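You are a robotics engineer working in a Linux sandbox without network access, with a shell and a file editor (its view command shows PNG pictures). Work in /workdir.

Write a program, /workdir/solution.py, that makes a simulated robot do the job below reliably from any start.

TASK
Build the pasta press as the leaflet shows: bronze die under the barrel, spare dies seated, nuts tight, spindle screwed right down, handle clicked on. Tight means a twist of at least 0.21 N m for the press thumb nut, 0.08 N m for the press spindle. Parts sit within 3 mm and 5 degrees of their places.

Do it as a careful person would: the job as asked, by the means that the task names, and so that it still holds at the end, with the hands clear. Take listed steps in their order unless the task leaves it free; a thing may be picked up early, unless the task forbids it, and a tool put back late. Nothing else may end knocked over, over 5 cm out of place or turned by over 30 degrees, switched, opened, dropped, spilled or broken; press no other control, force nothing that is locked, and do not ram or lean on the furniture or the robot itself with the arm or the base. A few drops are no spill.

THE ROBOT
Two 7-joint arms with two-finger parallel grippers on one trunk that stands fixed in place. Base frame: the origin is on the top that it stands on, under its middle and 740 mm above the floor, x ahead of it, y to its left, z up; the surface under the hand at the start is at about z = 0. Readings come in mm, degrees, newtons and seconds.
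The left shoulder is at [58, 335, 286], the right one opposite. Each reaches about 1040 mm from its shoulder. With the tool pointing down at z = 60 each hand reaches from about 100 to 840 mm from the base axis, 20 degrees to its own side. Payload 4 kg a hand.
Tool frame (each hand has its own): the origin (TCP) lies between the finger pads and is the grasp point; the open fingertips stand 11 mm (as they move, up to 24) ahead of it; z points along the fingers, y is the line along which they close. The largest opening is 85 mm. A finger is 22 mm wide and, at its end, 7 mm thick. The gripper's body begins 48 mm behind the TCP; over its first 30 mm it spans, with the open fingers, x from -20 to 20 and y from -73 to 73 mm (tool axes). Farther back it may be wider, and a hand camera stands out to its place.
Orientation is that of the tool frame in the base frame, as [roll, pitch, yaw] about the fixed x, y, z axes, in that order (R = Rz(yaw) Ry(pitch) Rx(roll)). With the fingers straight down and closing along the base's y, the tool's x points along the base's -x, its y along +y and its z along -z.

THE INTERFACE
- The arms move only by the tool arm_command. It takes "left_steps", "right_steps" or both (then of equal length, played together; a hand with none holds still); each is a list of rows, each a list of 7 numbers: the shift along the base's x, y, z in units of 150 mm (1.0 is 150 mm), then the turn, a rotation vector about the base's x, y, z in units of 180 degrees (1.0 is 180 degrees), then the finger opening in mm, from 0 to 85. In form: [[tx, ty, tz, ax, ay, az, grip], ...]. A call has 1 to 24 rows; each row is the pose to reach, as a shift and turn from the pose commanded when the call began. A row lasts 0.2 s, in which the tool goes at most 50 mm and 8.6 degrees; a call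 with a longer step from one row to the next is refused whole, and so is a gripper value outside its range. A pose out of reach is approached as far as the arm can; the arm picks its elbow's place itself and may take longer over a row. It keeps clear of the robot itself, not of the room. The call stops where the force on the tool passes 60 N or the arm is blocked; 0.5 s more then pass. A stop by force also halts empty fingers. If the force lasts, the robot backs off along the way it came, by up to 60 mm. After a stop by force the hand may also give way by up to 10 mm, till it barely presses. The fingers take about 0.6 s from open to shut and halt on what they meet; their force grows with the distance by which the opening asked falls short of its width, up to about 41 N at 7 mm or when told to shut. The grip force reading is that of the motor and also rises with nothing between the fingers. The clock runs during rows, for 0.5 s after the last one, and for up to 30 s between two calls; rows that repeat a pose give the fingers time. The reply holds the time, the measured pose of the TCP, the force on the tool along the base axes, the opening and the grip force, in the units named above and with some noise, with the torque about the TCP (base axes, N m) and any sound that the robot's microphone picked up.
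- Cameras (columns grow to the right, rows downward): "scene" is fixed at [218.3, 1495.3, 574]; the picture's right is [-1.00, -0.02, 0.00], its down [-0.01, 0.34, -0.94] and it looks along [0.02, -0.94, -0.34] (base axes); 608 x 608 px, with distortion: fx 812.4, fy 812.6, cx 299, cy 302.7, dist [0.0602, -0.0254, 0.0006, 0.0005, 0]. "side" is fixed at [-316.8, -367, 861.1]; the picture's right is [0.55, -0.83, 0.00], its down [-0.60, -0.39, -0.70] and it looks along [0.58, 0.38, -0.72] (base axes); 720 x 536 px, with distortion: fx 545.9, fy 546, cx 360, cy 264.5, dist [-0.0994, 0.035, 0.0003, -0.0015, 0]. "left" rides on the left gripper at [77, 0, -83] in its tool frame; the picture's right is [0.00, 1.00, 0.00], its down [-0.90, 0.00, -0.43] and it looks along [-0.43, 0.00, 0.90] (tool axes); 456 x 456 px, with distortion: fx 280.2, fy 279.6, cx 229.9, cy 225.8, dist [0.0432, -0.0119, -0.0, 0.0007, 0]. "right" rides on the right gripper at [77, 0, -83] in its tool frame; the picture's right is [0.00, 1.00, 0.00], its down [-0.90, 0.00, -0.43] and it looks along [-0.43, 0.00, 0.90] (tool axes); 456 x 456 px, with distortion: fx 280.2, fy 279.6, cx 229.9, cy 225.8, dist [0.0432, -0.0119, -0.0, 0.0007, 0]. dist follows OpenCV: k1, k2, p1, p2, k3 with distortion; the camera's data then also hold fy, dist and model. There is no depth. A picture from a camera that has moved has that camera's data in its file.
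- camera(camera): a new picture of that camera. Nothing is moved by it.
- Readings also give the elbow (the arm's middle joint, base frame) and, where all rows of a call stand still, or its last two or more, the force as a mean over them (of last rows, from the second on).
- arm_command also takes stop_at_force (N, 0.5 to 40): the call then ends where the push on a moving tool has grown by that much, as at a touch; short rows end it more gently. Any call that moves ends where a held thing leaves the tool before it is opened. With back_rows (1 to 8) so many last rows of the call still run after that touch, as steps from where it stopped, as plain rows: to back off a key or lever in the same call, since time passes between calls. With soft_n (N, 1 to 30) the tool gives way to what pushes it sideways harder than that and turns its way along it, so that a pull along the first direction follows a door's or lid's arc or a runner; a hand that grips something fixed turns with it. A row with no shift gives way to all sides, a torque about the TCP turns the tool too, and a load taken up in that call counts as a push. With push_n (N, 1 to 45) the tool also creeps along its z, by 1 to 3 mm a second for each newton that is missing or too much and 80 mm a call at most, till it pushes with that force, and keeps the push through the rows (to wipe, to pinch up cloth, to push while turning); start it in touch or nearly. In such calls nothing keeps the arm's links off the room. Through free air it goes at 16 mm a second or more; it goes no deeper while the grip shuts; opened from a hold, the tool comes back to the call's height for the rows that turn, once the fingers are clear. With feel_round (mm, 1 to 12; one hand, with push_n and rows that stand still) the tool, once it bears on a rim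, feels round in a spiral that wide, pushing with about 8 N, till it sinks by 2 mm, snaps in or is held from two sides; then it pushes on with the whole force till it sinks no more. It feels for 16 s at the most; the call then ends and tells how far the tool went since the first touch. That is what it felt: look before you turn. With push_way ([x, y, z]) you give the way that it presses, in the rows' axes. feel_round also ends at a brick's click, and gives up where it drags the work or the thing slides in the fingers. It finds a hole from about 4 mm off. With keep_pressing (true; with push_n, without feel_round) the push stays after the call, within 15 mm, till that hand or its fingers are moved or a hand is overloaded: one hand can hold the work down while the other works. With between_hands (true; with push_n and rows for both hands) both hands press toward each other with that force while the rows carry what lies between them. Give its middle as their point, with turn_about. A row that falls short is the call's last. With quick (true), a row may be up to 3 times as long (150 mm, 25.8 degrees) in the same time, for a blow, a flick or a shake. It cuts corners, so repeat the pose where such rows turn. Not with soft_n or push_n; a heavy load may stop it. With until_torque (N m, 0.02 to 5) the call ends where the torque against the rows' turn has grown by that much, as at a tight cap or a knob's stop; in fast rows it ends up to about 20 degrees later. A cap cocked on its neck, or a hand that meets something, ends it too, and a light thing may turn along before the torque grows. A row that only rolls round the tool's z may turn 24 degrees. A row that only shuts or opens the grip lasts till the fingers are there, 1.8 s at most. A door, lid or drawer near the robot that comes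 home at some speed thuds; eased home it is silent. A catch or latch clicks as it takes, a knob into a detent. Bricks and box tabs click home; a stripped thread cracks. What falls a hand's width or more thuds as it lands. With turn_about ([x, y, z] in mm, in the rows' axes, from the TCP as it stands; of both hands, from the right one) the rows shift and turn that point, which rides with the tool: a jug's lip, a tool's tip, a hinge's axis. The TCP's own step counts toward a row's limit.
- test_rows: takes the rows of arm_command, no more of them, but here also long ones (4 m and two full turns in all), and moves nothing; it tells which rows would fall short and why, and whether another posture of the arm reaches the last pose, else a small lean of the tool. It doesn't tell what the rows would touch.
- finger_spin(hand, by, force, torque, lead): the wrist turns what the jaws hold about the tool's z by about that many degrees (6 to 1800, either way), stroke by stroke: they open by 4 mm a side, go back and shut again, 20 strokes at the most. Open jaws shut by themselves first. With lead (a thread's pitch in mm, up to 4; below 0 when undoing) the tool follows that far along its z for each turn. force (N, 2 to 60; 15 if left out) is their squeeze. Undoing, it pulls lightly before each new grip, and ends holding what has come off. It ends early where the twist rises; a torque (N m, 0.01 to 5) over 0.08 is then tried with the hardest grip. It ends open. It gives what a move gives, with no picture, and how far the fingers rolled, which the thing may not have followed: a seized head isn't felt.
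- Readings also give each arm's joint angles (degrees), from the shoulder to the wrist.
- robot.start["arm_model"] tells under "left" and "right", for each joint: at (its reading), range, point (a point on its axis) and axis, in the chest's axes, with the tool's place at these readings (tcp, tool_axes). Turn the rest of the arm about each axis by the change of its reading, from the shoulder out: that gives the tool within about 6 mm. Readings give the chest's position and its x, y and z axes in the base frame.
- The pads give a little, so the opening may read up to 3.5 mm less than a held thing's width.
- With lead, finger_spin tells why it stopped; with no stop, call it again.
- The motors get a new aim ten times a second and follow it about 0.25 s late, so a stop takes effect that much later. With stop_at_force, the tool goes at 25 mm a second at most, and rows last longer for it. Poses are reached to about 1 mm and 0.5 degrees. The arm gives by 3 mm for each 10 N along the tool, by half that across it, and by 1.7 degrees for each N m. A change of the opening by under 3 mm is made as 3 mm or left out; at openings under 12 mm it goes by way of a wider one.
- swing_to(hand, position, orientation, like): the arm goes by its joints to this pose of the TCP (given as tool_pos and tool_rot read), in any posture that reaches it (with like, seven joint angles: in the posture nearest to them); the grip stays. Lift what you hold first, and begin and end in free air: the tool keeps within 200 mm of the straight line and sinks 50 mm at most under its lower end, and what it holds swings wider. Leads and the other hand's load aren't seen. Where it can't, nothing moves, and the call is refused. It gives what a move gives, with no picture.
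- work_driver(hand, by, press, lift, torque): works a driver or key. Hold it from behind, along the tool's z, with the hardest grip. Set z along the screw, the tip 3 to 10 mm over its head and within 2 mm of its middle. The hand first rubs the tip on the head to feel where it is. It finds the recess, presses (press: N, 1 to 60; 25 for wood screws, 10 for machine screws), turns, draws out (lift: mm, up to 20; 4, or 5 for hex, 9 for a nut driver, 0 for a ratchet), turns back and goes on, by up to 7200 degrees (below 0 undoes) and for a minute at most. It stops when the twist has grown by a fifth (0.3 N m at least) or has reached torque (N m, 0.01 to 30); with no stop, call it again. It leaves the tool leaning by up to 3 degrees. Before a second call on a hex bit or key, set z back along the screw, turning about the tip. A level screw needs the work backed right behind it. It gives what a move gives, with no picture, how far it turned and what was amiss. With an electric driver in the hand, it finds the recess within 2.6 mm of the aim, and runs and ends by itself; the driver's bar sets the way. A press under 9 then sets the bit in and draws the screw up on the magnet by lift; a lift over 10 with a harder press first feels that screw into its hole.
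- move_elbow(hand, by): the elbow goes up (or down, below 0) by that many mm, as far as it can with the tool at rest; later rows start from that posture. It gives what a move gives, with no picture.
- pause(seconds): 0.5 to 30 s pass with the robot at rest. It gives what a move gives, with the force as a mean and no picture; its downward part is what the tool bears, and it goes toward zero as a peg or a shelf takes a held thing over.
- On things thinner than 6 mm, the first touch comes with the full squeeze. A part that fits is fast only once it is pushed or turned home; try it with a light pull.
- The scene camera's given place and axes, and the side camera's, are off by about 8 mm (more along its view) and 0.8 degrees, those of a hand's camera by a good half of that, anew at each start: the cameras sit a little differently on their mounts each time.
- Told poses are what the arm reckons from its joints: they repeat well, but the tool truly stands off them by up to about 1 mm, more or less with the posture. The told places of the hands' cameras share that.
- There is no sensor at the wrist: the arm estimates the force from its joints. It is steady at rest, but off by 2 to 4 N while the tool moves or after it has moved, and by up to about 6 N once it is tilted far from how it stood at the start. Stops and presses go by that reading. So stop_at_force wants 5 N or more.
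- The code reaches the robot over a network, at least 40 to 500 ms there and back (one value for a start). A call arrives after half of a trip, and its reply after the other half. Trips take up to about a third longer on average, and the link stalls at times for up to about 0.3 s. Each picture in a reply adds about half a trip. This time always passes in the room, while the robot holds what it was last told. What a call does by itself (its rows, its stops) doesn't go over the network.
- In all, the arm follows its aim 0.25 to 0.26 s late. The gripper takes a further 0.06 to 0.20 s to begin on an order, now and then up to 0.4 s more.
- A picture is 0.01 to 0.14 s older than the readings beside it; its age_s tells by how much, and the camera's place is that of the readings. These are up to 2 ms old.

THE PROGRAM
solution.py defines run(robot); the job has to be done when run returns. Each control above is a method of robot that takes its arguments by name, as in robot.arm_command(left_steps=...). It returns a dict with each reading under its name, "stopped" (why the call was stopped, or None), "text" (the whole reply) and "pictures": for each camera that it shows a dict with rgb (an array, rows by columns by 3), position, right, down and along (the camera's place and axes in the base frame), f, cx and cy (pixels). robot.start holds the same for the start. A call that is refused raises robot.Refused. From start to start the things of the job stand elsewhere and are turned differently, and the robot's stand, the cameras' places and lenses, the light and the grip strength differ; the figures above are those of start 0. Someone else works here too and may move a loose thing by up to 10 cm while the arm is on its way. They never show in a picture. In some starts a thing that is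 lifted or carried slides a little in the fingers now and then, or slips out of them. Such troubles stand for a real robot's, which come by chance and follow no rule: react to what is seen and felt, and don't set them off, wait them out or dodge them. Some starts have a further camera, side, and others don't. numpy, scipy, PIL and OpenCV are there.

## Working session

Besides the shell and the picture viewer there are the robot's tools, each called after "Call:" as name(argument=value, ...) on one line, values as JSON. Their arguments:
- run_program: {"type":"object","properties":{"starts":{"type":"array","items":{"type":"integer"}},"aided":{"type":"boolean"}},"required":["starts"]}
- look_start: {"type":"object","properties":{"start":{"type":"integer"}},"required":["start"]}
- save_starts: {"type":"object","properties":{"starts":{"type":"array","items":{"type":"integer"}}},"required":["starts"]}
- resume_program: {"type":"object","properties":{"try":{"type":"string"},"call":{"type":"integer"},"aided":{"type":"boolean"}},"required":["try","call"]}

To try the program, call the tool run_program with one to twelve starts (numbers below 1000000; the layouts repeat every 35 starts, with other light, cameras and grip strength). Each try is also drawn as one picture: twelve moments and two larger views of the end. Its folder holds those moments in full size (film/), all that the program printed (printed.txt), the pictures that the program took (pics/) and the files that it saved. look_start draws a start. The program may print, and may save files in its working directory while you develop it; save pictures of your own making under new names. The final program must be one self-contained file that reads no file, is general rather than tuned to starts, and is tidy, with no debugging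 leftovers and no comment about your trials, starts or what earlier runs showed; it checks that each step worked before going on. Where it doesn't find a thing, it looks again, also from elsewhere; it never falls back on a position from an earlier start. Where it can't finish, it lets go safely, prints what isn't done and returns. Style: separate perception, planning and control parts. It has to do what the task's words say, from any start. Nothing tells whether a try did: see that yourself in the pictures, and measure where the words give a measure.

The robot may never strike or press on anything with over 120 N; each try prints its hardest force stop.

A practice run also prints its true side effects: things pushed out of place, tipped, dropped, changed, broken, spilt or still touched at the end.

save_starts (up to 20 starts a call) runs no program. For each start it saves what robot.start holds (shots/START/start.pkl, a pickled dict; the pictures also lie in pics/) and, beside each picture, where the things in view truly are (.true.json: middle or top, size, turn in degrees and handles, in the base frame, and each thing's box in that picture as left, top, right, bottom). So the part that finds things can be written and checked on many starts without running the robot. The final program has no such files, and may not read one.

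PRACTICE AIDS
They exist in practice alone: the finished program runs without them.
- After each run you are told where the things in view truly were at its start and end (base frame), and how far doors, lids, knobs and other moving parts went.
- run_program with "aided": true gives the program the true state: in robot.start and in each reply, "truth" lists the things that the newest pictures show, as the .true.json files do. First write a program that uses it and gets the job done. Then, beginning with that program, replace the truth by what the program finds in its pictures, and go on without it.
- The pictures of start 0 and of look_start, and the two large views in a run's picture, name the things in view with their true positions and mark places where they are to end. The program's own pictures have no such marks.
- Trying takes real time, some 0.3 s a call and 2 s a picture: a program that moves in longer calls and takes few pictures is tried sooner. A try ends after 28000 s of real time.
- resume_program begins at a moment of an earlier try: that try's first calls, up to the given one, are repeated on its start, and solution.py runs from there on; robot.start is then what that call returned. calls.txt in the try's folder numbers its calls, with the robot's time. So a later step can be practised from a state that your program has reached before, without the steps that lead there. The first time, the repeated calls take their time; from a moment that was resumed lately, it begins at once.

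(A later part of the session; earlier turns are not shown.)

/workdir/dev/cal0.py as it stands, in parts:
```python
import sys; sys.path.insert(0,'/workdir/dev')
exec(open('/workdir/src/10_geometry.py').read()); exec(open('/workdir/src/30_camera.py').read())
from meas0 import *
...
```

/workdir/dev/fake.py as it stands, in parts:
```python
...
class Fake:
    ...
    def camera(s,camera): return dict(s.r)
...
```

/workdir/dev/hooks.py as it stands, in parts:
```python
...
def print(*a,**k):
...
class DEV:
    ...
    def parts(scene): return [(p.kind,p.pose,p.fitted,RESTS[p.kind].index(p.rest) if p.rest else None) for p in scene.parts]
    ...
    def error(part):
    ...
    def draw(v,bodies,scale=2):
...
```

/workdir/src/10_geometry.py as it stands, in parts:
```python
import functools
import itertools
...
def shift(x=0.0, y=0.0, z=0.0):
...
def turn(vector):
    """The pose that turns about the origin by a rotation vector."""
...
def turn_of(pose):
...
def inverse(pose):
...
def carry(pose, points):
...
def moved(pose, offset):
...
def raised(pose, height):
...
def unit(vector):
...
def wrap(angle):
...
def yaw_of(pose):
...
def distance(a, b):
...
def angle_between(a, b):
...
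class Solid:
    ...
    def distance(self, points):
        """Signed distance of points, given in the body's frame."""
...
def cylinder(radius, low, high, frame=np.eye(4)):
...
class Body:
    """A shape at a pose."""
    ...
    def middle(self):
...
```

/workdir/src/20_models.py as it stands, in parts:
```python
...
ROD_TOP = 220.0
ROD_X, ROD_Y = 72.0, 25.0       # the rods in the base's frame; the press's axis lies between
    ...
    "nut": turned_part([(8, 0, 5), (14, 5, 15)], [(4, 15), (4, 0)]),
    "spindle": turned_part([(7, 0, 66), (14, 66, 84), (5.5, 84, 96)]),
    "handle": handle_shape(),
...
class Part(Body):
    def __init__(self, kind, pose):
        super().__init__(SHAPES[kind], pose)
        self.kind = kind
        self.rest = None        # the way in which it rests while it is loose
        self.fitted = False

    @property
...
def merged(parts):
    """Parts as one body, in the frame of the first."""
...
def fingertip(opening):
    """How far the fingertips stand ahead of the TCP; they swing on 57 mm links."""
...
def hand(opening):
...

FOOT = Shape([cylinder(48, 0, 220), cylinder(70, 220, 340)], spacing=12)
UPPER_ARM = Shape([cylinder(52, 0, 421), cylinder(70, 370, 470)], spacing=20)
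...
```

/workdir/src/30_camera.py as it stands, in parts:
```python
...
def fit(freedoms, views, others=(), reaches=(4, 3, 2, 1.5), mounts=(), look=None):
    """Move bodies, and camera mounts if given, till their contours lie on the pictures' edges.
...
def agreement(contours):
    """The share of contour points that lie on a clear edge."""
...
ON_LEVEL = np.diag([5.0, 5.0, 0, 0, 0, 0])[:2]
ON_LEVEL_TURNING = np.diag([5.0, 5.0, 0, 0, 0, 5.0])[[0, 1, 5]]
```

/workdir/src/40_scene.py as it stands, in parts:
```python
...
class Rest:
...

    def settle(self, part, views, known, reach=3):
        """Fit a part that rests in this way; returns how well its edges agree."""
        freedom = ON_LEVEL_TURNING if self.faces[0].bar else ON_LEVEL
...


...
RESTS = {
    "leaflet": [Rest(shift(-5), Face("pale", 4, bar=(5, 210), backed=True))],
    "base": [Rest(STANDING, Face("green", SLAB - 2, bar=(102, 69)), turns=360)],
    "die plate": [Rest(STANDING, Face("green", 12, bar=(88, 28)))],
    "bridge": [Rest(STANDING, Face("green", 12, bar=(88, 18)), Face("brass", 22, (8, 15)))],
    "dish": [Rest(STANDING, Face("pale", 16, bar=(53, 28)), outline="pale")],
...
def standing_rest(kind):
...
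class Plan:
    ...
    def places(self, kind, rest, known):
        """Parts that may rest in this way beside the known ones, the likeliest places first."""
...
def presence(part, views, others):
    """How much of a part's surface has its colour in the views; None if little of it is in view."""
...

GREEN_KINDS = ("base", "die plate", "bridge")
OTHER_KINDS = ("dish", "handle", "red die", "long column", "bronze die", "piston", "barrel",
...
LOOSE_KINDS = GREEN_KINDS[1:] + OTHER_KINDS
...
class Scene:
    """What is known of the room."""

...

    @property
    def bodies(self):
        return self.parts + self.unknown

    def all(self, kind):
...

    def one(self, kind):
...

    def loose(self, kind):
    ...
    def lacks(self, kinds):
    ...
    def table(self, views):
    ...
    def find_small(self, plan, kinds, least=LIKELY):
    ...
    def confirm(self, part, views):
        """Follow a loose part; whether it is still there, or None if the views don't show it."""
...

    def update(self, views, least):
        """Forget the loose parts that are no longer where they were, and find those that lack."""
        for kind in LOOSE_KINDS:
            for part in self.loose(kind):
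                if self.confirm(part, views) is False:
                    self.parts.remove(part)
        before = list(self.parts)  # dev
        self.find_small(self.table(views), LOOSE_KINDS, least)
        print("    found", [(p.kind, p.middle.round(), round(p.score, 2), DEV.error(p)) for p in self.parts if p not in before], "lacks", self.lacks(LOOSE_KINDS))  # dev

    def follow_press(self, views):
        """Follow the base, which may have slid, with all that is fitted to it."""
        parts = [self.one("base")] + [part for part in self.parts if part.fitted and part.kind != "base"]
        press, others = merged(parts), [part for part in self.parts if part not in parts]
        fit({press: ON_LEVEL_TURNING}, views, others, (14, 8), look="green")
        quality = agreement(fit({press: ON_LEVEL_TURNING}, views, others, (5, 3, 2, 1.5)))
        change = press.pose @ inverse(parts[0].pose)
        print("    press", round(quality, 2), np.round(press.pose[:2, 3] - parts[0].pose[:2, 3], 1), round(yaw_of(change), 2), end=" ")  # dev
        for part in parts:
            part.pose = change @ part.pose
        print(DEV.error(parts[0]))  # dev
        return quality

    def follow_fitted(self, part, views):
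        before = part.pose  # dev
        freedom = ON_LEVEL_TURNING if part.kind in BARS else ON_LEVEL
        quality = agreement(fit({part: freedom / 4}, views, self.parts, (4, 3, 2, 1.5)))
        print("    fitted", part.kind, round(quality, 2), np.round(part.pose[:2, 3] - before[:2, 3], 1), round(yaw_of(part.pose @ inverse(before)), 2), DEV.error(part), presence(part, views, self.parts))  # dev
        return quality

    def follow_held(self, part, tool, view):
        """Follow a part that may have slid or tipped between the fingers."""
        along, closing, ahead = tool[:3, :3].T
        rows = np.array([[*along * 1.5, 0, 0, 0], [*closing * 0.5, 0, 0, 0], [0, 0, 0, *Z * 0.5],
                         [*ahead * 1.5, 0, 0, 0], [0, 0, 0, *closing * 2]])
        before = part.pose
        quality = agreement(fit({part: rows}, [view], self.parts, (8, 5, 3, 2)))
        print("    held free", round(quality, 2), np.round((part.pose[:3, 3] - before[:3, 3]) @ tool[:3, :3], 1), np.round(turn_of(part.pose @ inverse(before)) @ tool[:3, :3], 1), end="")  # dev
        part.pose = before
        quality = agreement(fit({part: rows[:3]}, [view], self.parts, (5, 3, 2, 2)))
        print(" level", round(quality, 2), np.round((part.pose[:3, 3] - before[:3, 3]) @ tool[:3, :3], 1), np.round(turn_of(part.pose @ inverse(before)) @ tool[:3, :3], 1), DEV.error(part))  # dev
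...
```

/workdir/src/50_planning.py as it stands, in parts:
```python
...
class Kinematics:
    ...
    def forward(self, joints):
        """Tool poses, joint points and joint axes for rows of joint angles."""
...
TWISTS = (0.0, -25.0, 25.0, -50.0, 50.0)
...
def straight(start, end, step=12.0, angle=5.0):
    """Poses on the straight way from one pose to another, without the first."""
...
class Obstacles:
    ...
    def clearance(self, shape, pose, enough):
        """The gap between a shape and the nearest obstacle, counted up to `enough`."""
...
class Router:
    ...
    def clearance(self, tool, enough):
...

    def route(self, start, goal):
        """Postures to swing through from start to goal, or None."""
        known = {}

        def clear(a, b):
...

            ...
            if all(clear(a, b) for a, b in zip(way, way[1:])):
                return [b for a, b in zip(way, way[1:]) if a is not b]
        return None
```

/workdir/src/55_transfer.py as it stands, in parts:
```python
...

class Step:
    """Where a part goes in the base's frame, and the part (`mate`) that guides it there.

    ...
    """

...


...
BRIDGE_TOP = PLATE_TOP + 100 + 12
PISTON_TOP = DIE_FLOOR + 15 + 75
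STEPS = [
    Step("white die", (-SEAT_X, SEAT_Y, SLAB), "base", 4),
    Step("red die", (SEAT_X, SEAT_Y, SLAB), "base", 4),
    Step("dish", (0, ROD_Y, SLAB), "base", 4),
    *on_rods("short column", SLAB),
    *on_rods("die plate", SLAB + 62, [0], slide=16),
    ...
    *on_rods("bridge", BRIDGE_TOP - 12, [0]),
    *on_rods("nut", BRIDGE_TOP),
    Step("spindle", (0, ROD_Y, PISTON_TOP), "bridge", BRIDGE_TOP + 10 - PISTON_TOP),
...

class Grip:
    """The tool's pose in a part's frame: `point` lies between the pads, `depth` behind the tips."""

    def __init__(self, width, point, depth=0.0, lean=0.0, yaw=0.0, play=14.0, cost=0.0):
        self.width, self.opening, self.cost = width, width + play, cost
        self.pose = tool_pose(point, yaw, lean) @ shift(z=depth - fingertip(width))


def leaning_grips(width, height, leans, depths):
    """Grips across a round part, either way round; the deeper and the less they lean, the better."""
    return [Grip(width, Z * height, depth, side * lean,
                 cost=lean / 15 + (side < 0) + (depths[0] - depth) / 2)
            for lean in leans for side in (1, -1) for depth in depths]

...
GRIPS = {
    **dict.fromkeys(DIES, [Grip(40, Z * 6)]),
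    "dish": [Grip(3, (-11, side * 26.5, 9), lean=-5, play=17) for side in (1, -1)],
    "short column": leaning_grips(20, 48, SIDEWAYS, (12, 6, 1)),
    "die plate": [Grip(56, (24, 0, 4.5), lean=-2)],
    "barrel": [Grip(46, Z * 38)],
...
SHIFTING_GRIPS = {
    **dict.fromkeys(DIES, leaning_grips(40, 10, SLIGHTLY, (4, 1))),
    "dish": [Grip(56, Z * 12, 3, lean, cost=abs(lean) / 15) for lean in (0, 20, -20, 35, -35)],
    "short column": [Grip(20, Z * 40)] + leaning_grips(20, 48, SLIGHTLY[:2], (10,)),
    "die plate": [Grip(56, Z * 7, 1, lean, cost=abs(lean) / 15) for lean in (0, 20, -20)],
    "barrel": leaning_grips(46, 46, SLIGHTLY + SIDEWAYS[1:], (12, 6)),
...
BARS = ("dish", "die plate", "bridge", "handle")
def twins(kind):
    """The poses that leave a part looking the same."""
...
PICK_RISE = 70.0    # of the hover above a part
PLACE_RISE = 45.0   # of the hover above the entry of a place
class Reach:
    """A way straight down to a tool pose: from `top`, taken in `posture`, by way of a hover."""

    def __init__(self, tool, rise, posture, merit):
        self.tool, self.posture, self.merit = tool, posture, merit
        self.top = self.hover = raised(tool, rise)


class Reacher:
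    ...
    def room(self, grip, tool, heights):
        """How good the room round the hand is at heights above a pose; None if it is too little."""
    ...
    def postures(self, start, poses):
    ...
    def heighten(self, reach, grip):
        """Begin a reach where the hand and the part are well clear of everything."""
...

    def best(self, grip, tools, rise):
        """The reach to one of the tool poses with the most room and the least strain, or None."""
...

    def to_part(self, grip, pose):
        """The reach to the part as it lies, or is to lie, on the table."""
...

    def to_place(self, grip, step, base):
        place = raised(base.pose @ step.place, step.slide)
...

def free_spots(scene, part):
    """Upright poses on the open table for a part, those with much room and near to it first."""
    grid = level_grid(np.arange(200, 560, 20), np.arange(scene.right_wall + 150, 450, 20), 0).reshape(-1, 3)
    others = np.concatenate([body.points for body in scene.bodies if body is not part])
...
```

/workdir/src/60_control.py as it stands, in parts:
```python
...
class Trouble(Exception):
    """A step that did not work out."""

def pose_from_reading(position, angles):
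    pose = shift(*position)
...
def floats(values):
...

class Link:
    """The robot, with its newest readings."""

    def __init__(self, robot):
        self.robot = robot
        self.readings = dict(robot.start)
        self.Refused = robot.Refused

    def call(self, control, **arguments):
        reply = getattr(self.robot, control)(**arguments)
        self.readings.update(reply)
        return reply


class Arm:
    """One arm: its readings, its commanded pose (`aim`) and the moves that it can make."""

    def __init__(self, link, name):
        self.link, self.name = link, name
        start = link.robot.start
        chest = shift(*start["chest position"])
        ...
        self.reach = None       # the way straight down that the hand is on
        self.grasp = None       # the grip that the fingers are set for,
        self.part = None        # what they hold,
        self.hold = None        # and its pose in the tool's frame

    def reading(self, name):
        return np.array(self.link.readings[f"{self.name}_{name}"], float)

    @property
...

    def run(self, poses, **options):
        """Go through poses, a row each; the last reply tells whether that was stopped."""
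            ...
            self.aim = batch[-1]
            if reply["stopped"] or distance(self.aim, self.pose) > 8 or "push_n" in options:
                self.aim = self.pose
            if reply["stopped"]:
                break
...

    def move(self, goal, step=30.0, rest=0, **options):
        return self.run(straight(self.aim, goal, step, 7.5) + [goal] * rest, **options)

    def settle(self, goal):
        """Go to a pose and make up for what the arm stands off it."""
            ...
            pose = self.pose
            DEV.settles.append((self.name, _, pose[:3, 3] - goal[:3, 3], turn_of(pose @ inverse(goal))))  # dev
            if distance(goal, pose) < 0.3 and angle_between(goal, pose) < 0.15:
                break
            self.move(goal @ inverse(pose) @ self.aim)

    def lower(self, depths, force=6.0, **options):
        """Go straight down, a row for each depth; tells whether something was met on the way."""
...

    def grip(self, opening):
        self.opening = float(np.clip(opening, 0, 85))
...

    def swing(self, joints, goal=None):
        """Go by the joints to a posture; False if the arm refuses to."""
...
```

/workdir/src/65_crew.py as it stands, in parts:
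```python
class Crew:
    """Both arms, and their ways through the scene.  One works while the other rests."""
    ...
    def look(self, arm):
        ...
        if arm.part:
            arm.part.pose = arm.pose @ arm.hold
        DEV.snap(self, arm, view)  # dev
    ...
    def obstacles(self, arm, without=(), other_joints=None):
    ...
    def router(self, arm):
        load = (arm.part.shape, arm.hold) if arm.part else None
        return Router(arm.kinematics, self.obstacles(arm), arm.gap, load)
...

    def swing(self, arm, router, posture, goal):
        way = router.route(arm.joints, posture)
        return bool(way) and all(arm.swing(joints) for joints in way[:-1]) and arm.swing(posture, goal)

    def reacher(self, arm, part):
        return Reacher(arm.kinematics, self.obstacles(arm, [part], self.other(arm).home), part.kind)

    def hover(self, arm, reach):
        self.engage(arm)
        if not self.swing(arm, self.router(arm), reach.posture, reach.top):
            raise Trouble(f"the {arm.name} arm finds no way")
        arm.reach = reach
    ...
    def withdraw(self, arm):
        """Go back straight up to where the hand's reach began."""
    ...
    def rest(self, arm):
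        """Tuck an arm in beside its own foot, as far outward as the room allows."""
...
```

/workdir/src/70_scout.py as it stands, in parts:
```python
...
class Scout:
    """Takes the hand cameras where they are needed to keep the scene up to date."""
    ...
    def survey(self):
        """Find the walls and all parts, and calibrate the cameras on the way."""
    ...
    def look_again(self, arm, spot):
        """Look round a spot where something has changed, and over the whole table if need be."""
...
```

```bash
cd /workdir && python3 - <<'E'
def sub(p,old,new,cnt=1):
    s=open(p).read(); assert old in s,(p,old); open(p,'w').write(s.replace(old,new,cnt))
def between(p,a,b,new):
    s=open(p).read(); i=s.index(a); j=s.index(b,i) if b else len(s); open(p,'w').write(s[:i]+new+s[j:])

# ---- models
p='src/20_models.py'
sub(p,'(14, 66, 84), (5.5, 84, 96)','(14, 66, 82), (5.5, 82, 96)')
sub(p,'''        self.fitted = False
''','''        self.step = None        # the step by which it was put on the press
''')
sub(p,'''    @property
    def upright(self):
        return self.pose[2, 2] > 0.9
''','''    @property
    def fitted(self):
        return self.step is not None
''')
sub(p,'cylinder(70, 220, 340)]','cylinder(82, 220, 340)]')

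# ---- scene
p='src/40_scene.py'
between(p,'    def update(self, views, least):',None,'''    def update(self, views, least):
        """Forget the loose parts that are no longer where they were, and find those that lack."""
        if self.follow_press(views) is False:
            self.find_press(views)
        for kind in LOOSE_KINDS:
            for part in self.loose(kind):
                if self.confirm(part, views) is False:
                    self.parts.remove(part)
        before = list(self.parts)  # dev
        self.find_small(self.table(views), LOOSE_KINDS, least)
        print("    found", [(p.kind, p.middle.round(), round(p.score, 2), DEV.error(p)) for p in self.parts if p not in before], "lacks", self.lacks(LOOSE_KINDS))  # dev

    @property
    def press(self):
        """The base and all that is fitted to it."""
        return self.all("base") + [part for part in self.parts if part.fitted]

    def move_press(self, pose):
        change = pose @ inverse(self.one("base").pose)
        print("    press", np.round(pose[:2, 3] - self.one("base").pose[:2, 3], 1), round(yaw_of(change), 2), end=" ")  # dev
        for part in self.press:
            part.pose = change @ part.pose
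        print(DEV.error(self.one("base")))  # dev

    def follow_press(self, views):
        """Follow the press, which may have slid; whether it is there, or None if it is hidden."""
        press, others = merged(self.press), [part for part in self.parts if part not in self.press]
        known = press.pose
        contours = fit({press: ON_LEVEL_TURNING * NUDGE}, views, others, (5, 3, 2, 1.5))
        quality, pose = agreement(contours), press.pose
        print("    q", round(quality, 2), sum(map(len, contours)), end="")  # dev
        if sum(map(len, contours)) < 40:
            print()  # dev
            return None
        if quality < 0.45:
            press.pose = known
            wider = fit_press(press, views, others)
            print(" wider", round(wider, 2), end="")  # dev
            if wider > quality + 0.1:
                quality, pose = wider, press.pose
        if quality > 0.25:
            self.move_press(pose)
        return quality > 0.25

    def find_press(self, views):
        """Find the press after it has been moved."""
        press, others = merged(self.press), [part for part in self.parts if part not in self.press]
        fixed = [part for part in others if part.kind not in LOOSE_KINDS]
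        poses = {}
        for base in itertools.islice(self.table(views).places("base", RESTS["base"][0], fixed), 6):
            press.pose = base.pose
            poses[fit_press(press, views, others)] = press.pose
        if poses and max(poses) > 0.4:
            self.move_press(poses[max(poses)])

    def follow_fitted(self, part, views):
        """Follow a part within the play that it has in its place; returns how well its edges agree."""
        before = part.pose  # dev
        freedom = ON_LEVEL_TURNING if part.kind in BARS else ON_LEVEL
        contours = fit({part: freedom * NUDGE * 2}, views, self.parts, (4, 3, 2, 1.5))
        print("    fitted", part.kind, round(agreement(contours), 2), sum(map(len, contours)), np.round(part.pose[:2, 3] - before[:2, 3], 1), round(yaw_of(part.pose @ inverse(before)), 2), DEV.error(part), presence(part, views, self.parts))  # dev
        return agreement(contours)


class Hold:
    """How a part sits between the fingers (`pose`, in the tool's frame), by the hand's camera.

    The first view is taken while the part still rests, so it shows how a free fit errs.
    """

    def __init__(self, part, tool, view, others):
        self.part = part
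        closing = tool[:3, 1]
        level = np.array([[*unit(np.cross(closing, Z)), 0, 0, 0], [*closing / 2, 0, 0, 0], [0, 0, 0, *Z / 2]])
        before = part.pose  # dev
        fit({part: level}, [view], others, (5, 3, 2, 2))
        self.pose = inverse(tool) @ part.pose
        self.quality, seen = self.fit_from(self.pose, tool, view, others)
        self.error = inverse(self.pose) @ seen
        print("    hold", round(self.quality, 2), np.round((part.pose[:3, 3] - before[:3, 3]) @ tool[:3, :3], 1), "bias", np.round(seen[:3, 3] - self.pose[:3, 3], 1), np.round(turn_of(seen @ inverse(self.pose)), 1), DEV.error(part))  # dev

    def fit_from(self, pose, tool, view, others):
        body = Body(self.part.shape, tool @ pose)
        along, closing, ahead = tool[:3, :3].T
        rows = np.array([[*along * 1.5, 0, 0, 0], [*closing / 2, 0, 0, 0], [*ahead * 1.5, 0, 0, 0],
                         [0, 0, 0, *closing * 2], [0, 0, 0, *body.pose[:3, 2] / 2]])
        others = [other for other in others if other is not self.part]
        for reaches in ((8, 5, 3), (3, 2, 2)):
            contours = fit({body: rows}, [view], others, reaches)
        return agreement(contours), inverse(tool) @ body.pose

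    def follow(self, tool, view, others):
        """Whether the part is seen to have slid or tipped; None if it can't be made out."""
        expected = self.pose @ self.error
        quality, seen = self.fit_from(expected, tool, view, others)
        print("    held", round(quality, 2), end="")  # dev
        if quality < 0.8 * self.quality:
            for down, along, tip in itertools.product(range(-24, 25, 6), (0, -6, 6), (0, -8, 8)):
                start = shift(along) @ turn(Y * tip) @ expected @ shift(z=down)
                other = self.fit_from(start, tool, view, others)
                if other[0] - distance(other[1], expected) / 400 > quality + 0.03:
                    quality, seen = other
            print(" search", round(quality, 2), end="")  # dev
        print(" of", round(self.quality, 2), np.round(seen[:3, 3] - expected[:3, 3], 1), np.round(turn_of(seen @ inverse(expected)), 1), end=" ")  # dev
        if quality < 0.55 * self.quality:
            return None
        slid = distance(seen, expected) > 1.2 or angle_between(seen, expected) > 1.8
        if slid:
            self.pose = seen @ inverse(self.error)
        self.part.pose = tool @ self.pose
        print("SLID" * slid, DEV.error(self.part))  # dev
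        return slid
''')
sub(p,'''GREEN_KINDS = ("base",''','''def fit_press(press, views, others):
    """Fit the press from a rough pose; returns how well its edges agree."""
    fit({press: ON_LEVEL_TURNING}, views, others, (14, 8), look="green")
    return agreement(fit({press: ON_LEVEL_TURNING}, views, others, (5, 3, 2, 1.5)))


NUDGE = np.array([0.1, 0.1, 0, 0, 0, 0.04])     # tempers a fit where little change is likely
GREEN_KINDS = ("base",''')

# ---- planning
p='src/50_planning.py'
sub(p,'''    def route(self, start, goal):
        """Postures to swing through from start to goal, or None."""''','''    def routes(self, start, goal):
        """Lists of postures to swing through from start to goal."""''')
sub(p,'''                return [b for a, b in zip(way, way[1:]) if a is not b]
        return None
''','''                yield [b for a, b in zip(way, way[1:]) if a is not b]
''')

p='src/55_transfer.py'
between(p,'class Step:','DIES =','''class Fastening:
    """How a part that comes to rest `proud` of its place is brought home.

    It is screwed down to a torque or, with no pitch, pushed till it snaps; `top` is the level
    of the face on which the fingertips can feel and push it.
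    """

    def __init__(self, proud, top, pitch=0.0, torque=0.0):
        self.proud, self.top, self.pitch, self.torque = proud, top, pitch, torque


class Step:
    """Where a part goes in the base's frame, and the part (`mate`) that guides it there.

    It meets its mate `entry` above its place, and is let go `slide` above it.
    """

    def __init__(self, kind, at, mate, entry, slide=0.0, fastening=None):
        self.kind, self.place, self.mate, self.entry = kind, shift(*at), mate, entry
        self.slide, self.fastening = slide, fastening
        self.proud = fastening.proud if fastening else 0.0


def on_rods(kind, level, xs=(-ROD_X, ROD_X), **more):
    return [Step(kind, (x, ROD_Y, level), "base", ROD_TOP - level, **more) for x in xs]


''')
between(p,'    *on_rods("nut", BRIDGE_TOP),',']\n\n\nclass Grip','''    *on_rods("nut", BRIDGE_TOP, fastening=Fastening(7.5, 15, pitch=1.25, torque=0.35)),
    Step("spindle", (0, ROD_Y, PISTON_TOP), "bridge", BRIDGE_TOP + 10 - PISTON_TOP,
         fastening=Fastening(20.4, 82, pitch=4.0, torque=0.16)),
    Step("handle", (0, ROD_Y, PISTON_TOP + 82), "spindle", 14, fastening=Fastening(4.8, 30)),
''')
sub(p,'''shift(z=depth - fingertip(width))
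''','''shift(z=depth - fingertip(width))

    def holding(self, pose):
        """This grip with the part at another pose in the tool's frame."""
        grip = copy.copy(self)
        grip.pose = inverse(pose)
        return grip
''')
sub(p,'''    def __init__(self, tool, rise, posture, merit):
        self.tool, self.posture, self.merit = tool, posture, merit''','''    def __init__(self, tool, rise, posture, merit, stroke):
        self.tool, self.posture, self.merit, self.stroke = tool, posture, merit, stroke''')
sub(p,'''    """A way straight down to a tool pose: from `top`, taken in `posture`, by way of a hover."""''','''    """A way straight down to a tool pose: from `top`, taken in `posture`, by way of a hover.

    At its end the wrist has room to roll by `stroke`.
    """''')
between(p,'    def best(self, grip, tools, rise):','    def to_part','''    def rolls(self, grip, tool, stroke):
        """The poses of a roll by a stroke; None if the hand lacks the room for it."""
        poses = [tool @ turn(Z * angle) for angle in np.linspace(0, stroke, stroke // 10 + 1)[1:]]
        roomy = all(self.obstacles.clearance(hand(grip.opening).upper, pose, 10) >= 10 for pose in poses)
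        return poses if roomy else None

    def best(self, grip, tools, rise, stroke=0):
        """The reach to one of the tool poses with the most room and the least strain, or None."""
        tools = [tool for tool in tools if carry(tool, hand(grip.width).whole.hull)[:, 2].min() > 1.2]
        hovers, options = [raised(tool, rise) for tool in tools], []
        for twist in TWISTS if tools else ():
            low, high = np.split(self.kinematics.postures(tools + hovers, twist), 2)
            strain = self.kinematics.strain(low) + self.kinematics.strain(high) + abs(twist) / 12
            options += [(strain[i], i, high[i]) for i in np.nonzero(np.abs(low - high).max(axis=1) < 70)[0]]
        best, rooms = None, {}
        for strain, i, posture in sorted(options, key=lambda option: option[0]):
            if best and best.merit > 17 - strain:
                break
            if i not in rooms:
                rooms[i] = self.room(grip, tools[i], np.linspace(0, rise, 2 + int(rise / 18)))
            if not rooms[i] or (best and rooms[i] - strain <= best.merit):
                continue
            down, roll = [hovers[i]] + straight(hovers[i], tools[i], 30), self.rolls(grip, tools[i], stroke)
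            if roll is not None and self.postures(posture, down + roll) is not None:
                best = Reach(tools[i], rise, posture, rooms[i] - strain, stroke)
        if best:
            self.heighten(best, grip)
        return best

''')
between(p,'    def to_place(self','\n\ndef free_spots','''    def to_place(self, grip, step, base, stroke=0):
        place = raised(base.pose @ step.place, step.slide)
        tools = [place @ twin @ grip.pose for twin in twins(self.kind) if twin[2, 2] > 0]
        return self.best(grip, tools, step.entry - step.slide + PLACE_RISE, stroke)
''')
sub('src/10_geometry.py','import functools','import copy\nimport functools')

# ---- control
p='src/60_control.py'
between(p,'class Link:','class Arm:','''class Link:
    """The robot, with its newest readings and the number of snaps that it has heard."""

    def __init__(self, robot):
        self.robot = robot
        self.readings = dict(robot.start)
        self.snaps = 0

    def call(self, control, **arguments):
        try:
            reply = getattr(self.robot, control)(**arguments)
        except self.robot.Refused as refusal:
            raise Refusal(f"{control} was refused: {refusal}") from refusal
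        self.readings.update(reply)
        self.snaps += any(line.startswith("heard") and ("snap" in line or "click" in line)
                          for line in reply["text"].splitlines())
        return reply


''')
sub(p,'''def pose_from_reading''','''class Refusal(Trouble):
    """A call that the robot refused."""


def pose_from_reading''')
sub(p,'''        self.grasp = None       # the grip that the fingers are set for,
        self.part = None        # what they hold,
        self.hold = None        # and its pose in the tool's frame
''','''        self.grasp = None       # the grip that the fingers are set for
        self.hold = None        # what they hold, and how

    @property
    def part(self):
        return self.hold and self.hold.part
''')
between(p,'    @property\n    def force(self):','    def bodies','')
sub(p,'''    def run(self, poses, **options):''','''    def check_hold(self):
        if self.hold and not self.holding:
            raise Trouble(f"the {self.part.kind} has slipped out of the fingers")

    def run(self, poses, **options):''')
sub(p,'''            if reply["stopped"] or distance(self.aim, self.pose) > 8 or "push_n" in options:
                self.aim = self.pose
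''','''            if reply["stopped"] or "push_n" in options or \\
                    distance(self.aim, self.pose) > 8 or angle_between(self.aim, self.pose) > 3:
                self.aim = self.pose
            self.check_hold()
''')
between(p,'    def move(self','    def settle','''    def move(self, goal, step=30.0, **options):
        return self.run(straight(self.aim, goal, step, 7.5), **options)

    def roll(self, angle):
        """Roll about the tool's z."""
        self.run(straight(self.aim, self.aim @ turn(Z * angle), angle=22))

''')
sub(p,'''            DEV.settles.append((self.name, _, pose[:3, 3] - goal[:3, 3], turn_of(pose @ inverse(goal))))  # dev
            if distance(goal, pose) < 0.3 and angle_between(goal, pose) < 0.15:
                break
            self.move(goal @ inverse(pose) @ self.aim)
''','''            if distance(goal, pose) < within and angle_between(goal, pose) < within / 2:
                return
            self.move(goal @ inverse(pose) @ self.aim)
        if distance(goal, self.pose) > 2 or angle_between(goal, self.pose) > 2:
            raise Trouble(f"the {self.name} hand doesn't get to its pose")
''')
sub(p,'def settle(self, goal):','def settle(self, goal, within=0.3):')
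between(p,'    def lower(self','    def grip(self','''    def lower(self, depths):
        """Go straight down, a row for each depth; tells whether something was met on the way."""
        return bool(self.run([raised(self.aim, -depth) for depth in depths], stop_at_force=6)["stopped"])

    def push(self, force, rows=8, **options):
        self.run([self.aim] * rows, push_n=force, push_way=[0, 0, -1], **options)

    def spin(self, angle, fastening):
        """One stroke of screwing: how far the fingers rolled, and whether the torque was reached."""
        reply = self.link.call("finger_spin", hand=self.name, by=float(angle),
                               torque=fastening.torque, lead=fastening.pitch * float(np.sign(angle)))
        self.aim = self.pose
        return abs(reply["fingers rolled"]), "torque asked" in (reply["stopped"] or "")

''')
between(p,'    def swing(self',None,'''    def swing(self, joints, goal=None, splits=2):
        """Go by the joints to a posture, in parts if need be; False if the arm refuses to."""
        goal = self.kinematics.forward(joints)[0][0] if goal is None else goal
        angles = Rotation.from_matrix(goal[:3, :3]).as_euler("xyz", degrees=True)
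        try:
            reply = self.link.call("swing_to", hand=self.name, position=floats(goal[:3, 3]),
                                   orientation=floats(angles), like=floats(joints))
        except Refusal:
            return splits > 0 and self.swing((self.joints + joints) / 2, None, splits - 1) and \\
                self.swing(joints, goal, splits - 1)
        self.aim = goal if distance(goal, self.pose) < 3 else self.pose
        self.check_hold()
        if reply["stopped"]:
            raise Trouble(f"the {self.name} arm was stopped on its way: {reply['stopped']}")
        return True
''')

p='src/65_crew.py'
sub(p,'arm.part.pose = arm.pose @ arm.hold','arm.part.pose = arm.pose @ arm.hold.pose')
sub(p,'(arm.part.shape, arm.hold) if','(arm.part.shape, arm.hold.pose) if')
between(p,'    def swing(self','    def reacher','''    def swing(self, arm, router, posture, goal):
        """Swing to a posture; where the arm refuses a route, try another."""
        for attempt in range(4):
            way = next(itertools.islice(router.routes(arm.joints, posture), attempt, None), None)
            if not way:
                break
            if all(arm.swing(joints) for joints in way[:-1]) and arm.swing(posture, goal):
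                return True
        return False

''')
E
cat > src/80_builder.py <<'E'


# ======================================================================================
# Control: building the press
# ======================================================================================

def descent(total, *marks, pace=5.0):
    """Depths for the rows of a way down; they are short around the marks."""
    depths = [0.0]
    while len(depths) < 2 or depths[-1] < total - 1e-6:
        near = min([abs(mark - depths[-1] - 1.5) for mark in marks] + [99])
        depths.append(min(total, depths[-1] + np.clip((near - 3) / 2, 1, pace)))
    return depths[1:]


class Carrier:
    """Takes parts from the table and puts them on the press."""

    def __init__(self, crew):
        self.crew, self.scene = crew, crew.scene

    def plan(self, kind, grips, onward):
        """The best arm, loose part, grip and reach to take a part from which `onward` has a reach."""
        best = None
        for arm, part in itertools.product(self.crew.arms, self.scene.loose(kind)):
            reacher = self.crew.reacher(arm, part)
            for grip in sorted(grips, key=lambda grip: grip.cost):
                bonus = (arm in self.crew.working) * 1.5 - grip.cost
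                if best and best[0] > 34 + bonus:
                    break
                pick = reacher.to_part(grip, part.pose)
                place = pick and onward(reacher, grip, part)
                if place and (not best or pick.merit + place.merit + bonus > best[0]):
                    best = pick.merit + place.merit + bonus, arm, part, grip, pick
        if best: print("  plan", best[1].name, round(best[0], 1), "cost", round(best[3].cost, 1), np.round(best[4].posture))  # dev
        return best and best[1:]

    def to_place(self, step):
        return lambda reacher, grip, _: reacher.to_place(grip, step, self.scene.one("base"))

    def to_free_spot(self, reacher, grip, part):
        return next(filter(None, (reacher.to_part(grip, spot) for spot in free_spots(self.scene, part))), None)

    def pick(self, arm, part, grip, reach):
        arm.grasp = grip
        arm.grip(grip.opening)
        self.crew.hover(arm, reach)
        expected = part.pose
        view = self.crew.look(arm)
        if not self.scene.confirm(part, [view]):
            DEV.draw(view, [part])  # dev
            self.scene.parts.remove(part)
            raise Trouble(f"the {part.kind} is not where it was")
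        DEV.draw(view, [part])  # dev
        tool = part.pose @ inverse(expected) @ reach.tool
        arm.move(raised(tool, PICK_RISE))
        if arm.lower(descent(PICK_RISE - 8)):
            raise Trouble(f"the hand met something over the {part.kind}")
        arm.settle(raised(tool, 6))
        if arm.lower(descent(6, 6)):
            raise Trouble(f"the hand met something beside the {part.kind}")
        arm.grip(0)
        if not arm.holding:
            print("    gap", arm.gap)  # dev
            raise Trouble(f"the fingers missed the {part.kind}")
        view = self.crew.look(arm)
        offset = (inverse(arm.pose) @ tool)[:3, 3] * [1, 0, 1]
        part.pose = arm.pose @ shift(*offset) @ inverse(grip.pose)
        arm.hold = Hold(part, arm.pose, view, self.scene.parts)
        DEV.draw(view, [part])  # dev
        self.crew.withdraw(arm)

    def release(self, arm):
        arm.hold = None
        arm.grip(arm.grasp.opening)

    def put_down(self, arm):
        """Stand the held part on a free spot of the table."""
        part, grip = arm.part, arm.grasp
        reach = self.to_free_spot(self.crew.reacher(arm, part), grip, part)
        if not reach:
            raise Trouble(f"there is no free spot for the {part.kind}")
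        self.crew.hover(arm, reach)
        arm.lower(descent(PICK_RISE + 4, PICK_RISE))
        part.pose, part.rest = reach.tool @ inverse(grip.pose), standing_rest(part.kind)
        self.release(arm)
        self.crew.withdraw(arm)

    def fetch(self, step):
        """Take a part for a step, first shifting it if it can't be taken there as it lies."""
        for _ in range(3):
            plan = self.plan(step.kind, GRIPS[step.kind], self.to_place(step))
            if plan:
                self.pick(*plan)
                return plan[0]
            plan = self.plan(step.kind, GRIPS[step.kind] + SHIFTING_GRIPS[step.kind], self.to_free_spot)
            if not plan:
                break
            self.pick(*plan)
            self.put_down(plan[0])
        raise Trouble(f"no hand can take the {step.kind} to its place")

    def hover(self, arm, step):
        """Hold the part over its place; returns the reach, and a view from there."""
        scene, part = self.scene, arm.part
        for _ in range(3):
            reach = self.crew.reacher(arm, part).to_place(arm.grasp, step, scene.one("base"))
            if not reach:
                raise Trouble(f"the {part.kind} can't be taken to its place")
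            self.crew.hover(arm, reach)
            view = self.crew.look(arm)
            slid = arm.hold.follow(arm.pose, view, scene.parts)
            if slid is None:
                DEV.draw(view, [part])  # dev
                raise Trouble(f"the {part.kind} can't be made out between the fingers")
            if not slid:
                break
            DEV.draw(view, [part])  # dev
            arm.grasp = arm.grasp.holding(arm.hold.pose)
            self.crew.withdraw(arm)
        else:
            raise Trouble(f"the {part.kind} keeps sliding in the fingers")
        return reach, view

    def approach(self, arm, step):
        """Bring the held part just over its entry; returns its place."""
        scene, base = self.scene, self.scene.one("base")
        reach, view = self.hover(arm, step)
        twin = inverse(raised(base.pose @ step.place, step.slide)) @ reach.tool @ inverse(arm.grasp.pose)
        if scene.follow_press([view]) is False:
            DEV.draw(view, scene.press + [arm.part])  # dev
            raise Trouble("the press is not where it was")
        place = base.pose @ step.place @ twin
        if step.mate != "base":
            mate = scene.one(step.mate)
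            scene.follow_fitted(mate, [view])
            place[:2, 3] = mate.pose[:2, 3]
        DEV.draw(view, scene.press + [arm.part])  # dev
        arm.settle(raised(place @ inverse(arm.hold.pose), step.entry + 4))
        return place

    def insert(self, arm, step, tool):
        """Lower the held part, feeling round where it bears; whether it got to where it belongs."""
        goal, last = tool[2, 3] + step.slide + step.proud, np.inf
        while True:
            above = arm.pose[2, 3] - goal
            entry = arm.pose[2, 3] - tool[2, 3] - step.entry
            met = arm.lower(descent(above + 5 * (step.slide == 0), entry, above))
            above = arm.pose[2, 3] - goal
            print("    insert", met, "above", round(above, 1), np.round(arm.pose[:2, 3] - tool[:2, 3], 1), arm.reading("ft_force"))  # dev
            if above < 2.2:
                return met or step.slide > 0
            if above > last - 1.0:
                return False
            last = above
            arm.push(10, rows=2, feel_round=4)
            print("    feel", round(arm.pose[2, 3] - goal, 1), np.round(arm.pose[:2, 3] - tool[:2, 3], 1))  # dev

    def place(self, arm, step):
        scene, part = self.scene, arm.part
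        for _ in range(2):
            place = self.approach(arm, step)
            if self.insert(arm, step, place @ inverse(arm.hold.pose)):
                break
            self.crew.look(arm)  # dev
            self.crew.withdraw(arm)
        else:
            raise Trouble(f"the {step.kind} doesn't go in")
        self.release(arm)
        part.pose, part.step = raised(place, step.proud), step
        arm.move(raised(arm.aim, min(55, arm.reach.top[2, 3] - arm.aim[2, 3])), step=15)
        view = self.crew.look(arm)
        scene.follow_press([view])
        scene.follow_fitted(part, [view])
        DEV.draw(view, scene.press)  # dev
        self.crew.withdraw(arm)


STROKES = (170, 120, 80, 50)
FEELER = 16.0       # the opening at which the fingertips bear on a part's top beside its pin or rod


class Fastener:
    """Screws or pushes home the parts that stand proud of their places."""

    def __init__(self, crew):
        self.crew, self.scene = crew, crew.scene

    def hover(self, part, grip, strokes):
        """Bring a hand over a part; returns its arm, the stroke, and the tool's pose at home."""
        crew, base = self.crew, self.scene.one("base")
        for stroke in strokes:
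            reaches = {arm: crew.reacher(arm, part).to_place(grip, part.step, base, stroke)
                       for arm in crew.arms}
            able = [arm for arm in crew.arms if reaches[arm]]
            if able:
                break
        else:
            raise Trouble(f"no hand has room to fasten the {part.kind}")
        arm = max(able, key=lambda arm: reaches[arm].merit + 3 * (arm in crew.working))
        print("  fasten", arm.name, stroke, round(reaches[arm].merit, 1), np.round(reaches[arm].posture))  # dev
        arm.grasp = grip
        arm.grip(max(grip.opening, 50))
        crew.hover(arm, reaches[arm])
        view = crew.look(arm)
        if self.scene.follow_press([view]) is False:
            raise Trouble("the press is not where it was")
        self.scene.follow_fitted(part, [view])
        DEV.draw(view, self.scene.press)  # dev
        arm.grip(grip.opening)
        tool = reaches[arm].tool.copy()
        tool[:2, 3] = part.pose[:2, 3]
        return arm, stroke, tool

    def feel(self, arm, part, tool, opening):
        """Set the fingertips on a part's top; returns how far it stands above its place."""
        place = (self.scene.one("base").pose @ part.step.place)[2, 3]
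        level = place + part.step.fastening.top + fingertip(opening)
        above = part.step.proud + 5
        arm.move(raised(arm.aim, level + above - arm.aim[2, 3]), step=15)
        arm.grip(opening)
        arm.settle(raised(tool, level + above - tool[2, 3]), within=0.6)
        if not arm.lower(descent(above + 3, above - part.pose[2, 3] + place, pace=2)):
            raise Trouble(f"the {part.kind} is not felt in its place")
        height = arm.pose[2, 3] - level
        print("    feel top", round(height, 1))  # dev
        part.pose = raised(part.pose, place + height - part.pose[2, 3])
        return height

    def run_down(self, arm, tool, height, stroke, fastening):
        """Screw stroke by stroke; whether the torque was reached."""
        rolled = 0.0
        for _ in range(int((height / fastening.pitch + 1.5) * 360 / stroke) + 1):
            arm.roll(-rolled)
            arm.settle(raised(tool, max(height, 0)), within=0.8)
            rolled, tight = arm.spin(stroke, fastening)
            height -= fastening.pitch * rolled / 360
            rolled = wrap(yaw_of(tool) - yaw_of(arm.pose) - 90) + 90
            if tight:
                print("    tight at", round(height, 1), "t", self.crew.link.readings["time_s"])  # dev
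                break
        arm.roll(-rolled)
        return tight

    def screw(self, part):
        grip, fastening = GRIPS[part.kind][0], part.step.fastening
        arm, stroke, tool = self.hover(part, grip, STROKES)
        height = self.feel(arm, part, tool, FEELER)
        for _ in range(3):
            arm.move(raised(arm.aim, 4))
            arm.grip(grip.opening)
            if arm.lower(descent(arm.aim[2, 3] - tool[2, 3] - max(height, 0))):
                raise Trouble(f"the hand met something beside the {part.kind}")
            tight = self.run_down(arm, tool, height, stroke, fastening)
            height = self.feel(arm, part, tool, FEELER)
            if tight and height < 1.5:
                return self.crew.withdraw(arm)
        raise Trouble(f"the {part.kind} doesn't go home")

    def click(self, part, snaps):
        """Push a part till more than so many snaps have been heard."""
        arm, _, tool = self.hover(part, Grip(0, Z * part.step.fastening.top, play=0), (0,))
        self.feel(arm, part, tool, 0)
        for force in (30, 45):
            if self.crew.link.snaps == snaps:
                arm.push(force)
                print("    push", force, self.crew.link.snaps - snaps, np.round(arm.pose[:3, 3] - tool[:3, 3], 1), arm.reading("ft_force"))  # dev
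        height = self.feel(arm, part, tool, 0)
        self.crew.withdraw(arm)
        if self.crew.link.snaps == snaps or height > 2.0:
            raise Trouble(f"the {part.kind} doesn't click on")


class Builder:
    """Works through the leaflet's steps, and sets things right where one goes wrong."""

    def __init__(self, robot):
        self.scene = Scene()
        self.crew = Crew(robot, self.scene)
        self.scout, self.carrier, self.fastener = Scout(self.crew), Carrier(self.crew), Fastener(self.crew)
        self.done = []

    def fitted(self, step):
        return next((part for part in self.scene.parts if part.step is step), None)

    def work(self, step, snaps):
        if not self.fitted(step):
            self.carrier.place(self.carrier.fetch(step), step)
        if step.fastening and step.fastening.pitch:
            self.fastener.screw(self.fitted(step))
        elif step.fastening:
            self.fastener.click(self.fitted(step), snaps)

    def free_hand(self, arm):
        """Put down what a hand still holds, forget what it has lost, and take it up into the clear."""
        if arm.hold and arm.holding:
            self.crew.withdraw(arm)
            self.carrier.put_down(arm)
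        elif arm.grasp:
            if arm.hold:
                self.scene.parts.remove(arm.part)
            self.carrier.release(arm)
            self.crew.withdraw(arm)

    def recover(self, step):
        """Free the hands after a trouble and look at what has become of the things round them."""
        for arm in list(self.crew.working):
            spot = arm.pose[:3, 3]
            print("   recover", arm.name, spot, arm.gap, "t", self.crew.link.readings["time_s"], "call", DEV.calls)  # dev
            self.free_hand(arm)
            self.scout.look_again(arm, spot, None if self.fitted(step) else step)

    def persist(self, step):
        print("STEP", step.kind, self.crew.link.readings["time_s"], "call", DEV.calls)  # dev
        snaps = self.crew.link.snaps
        for attempt in range(7):
            try:
                if attempt:
                    self.recover(step)
                return self.work(step, snaps)
            except Trouble as trouble:
                print(f"{step.kind}: {trouble}")
        raise Trouble(f"the {step.kind} could not be fitted")

    def build(self):
        self.scout.survey()
        for step in STEPS:
            self.persist(step)
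            self.done.append(step)

    def finish(self):
        """Let go, take the hands clear, and tell what isn't done."""
        for arm in self.crew.arms:
            try:
                if arm in self.crew.working:
                    self.free_hand(arm)
                    self.crew.rest(arm)
            except Trouble as trouble:
                print(f"The {arm.name} hand is not put away: {trouble}")
        left = [step.kind for step in STEPS if step not in self.done]
        print("Not done: " + ", ".join(left) if left else "The pasta press is built.")
E
cat > src/90_run.py <<'E'


def run(robot):
    builder = Builder(robot)
    try:
        builder.build()
    except Trouble as trouble:
        print(f"Stopped: {trouble}")
    finally:
        builder.finish()
E
```

```text
(no output)
```

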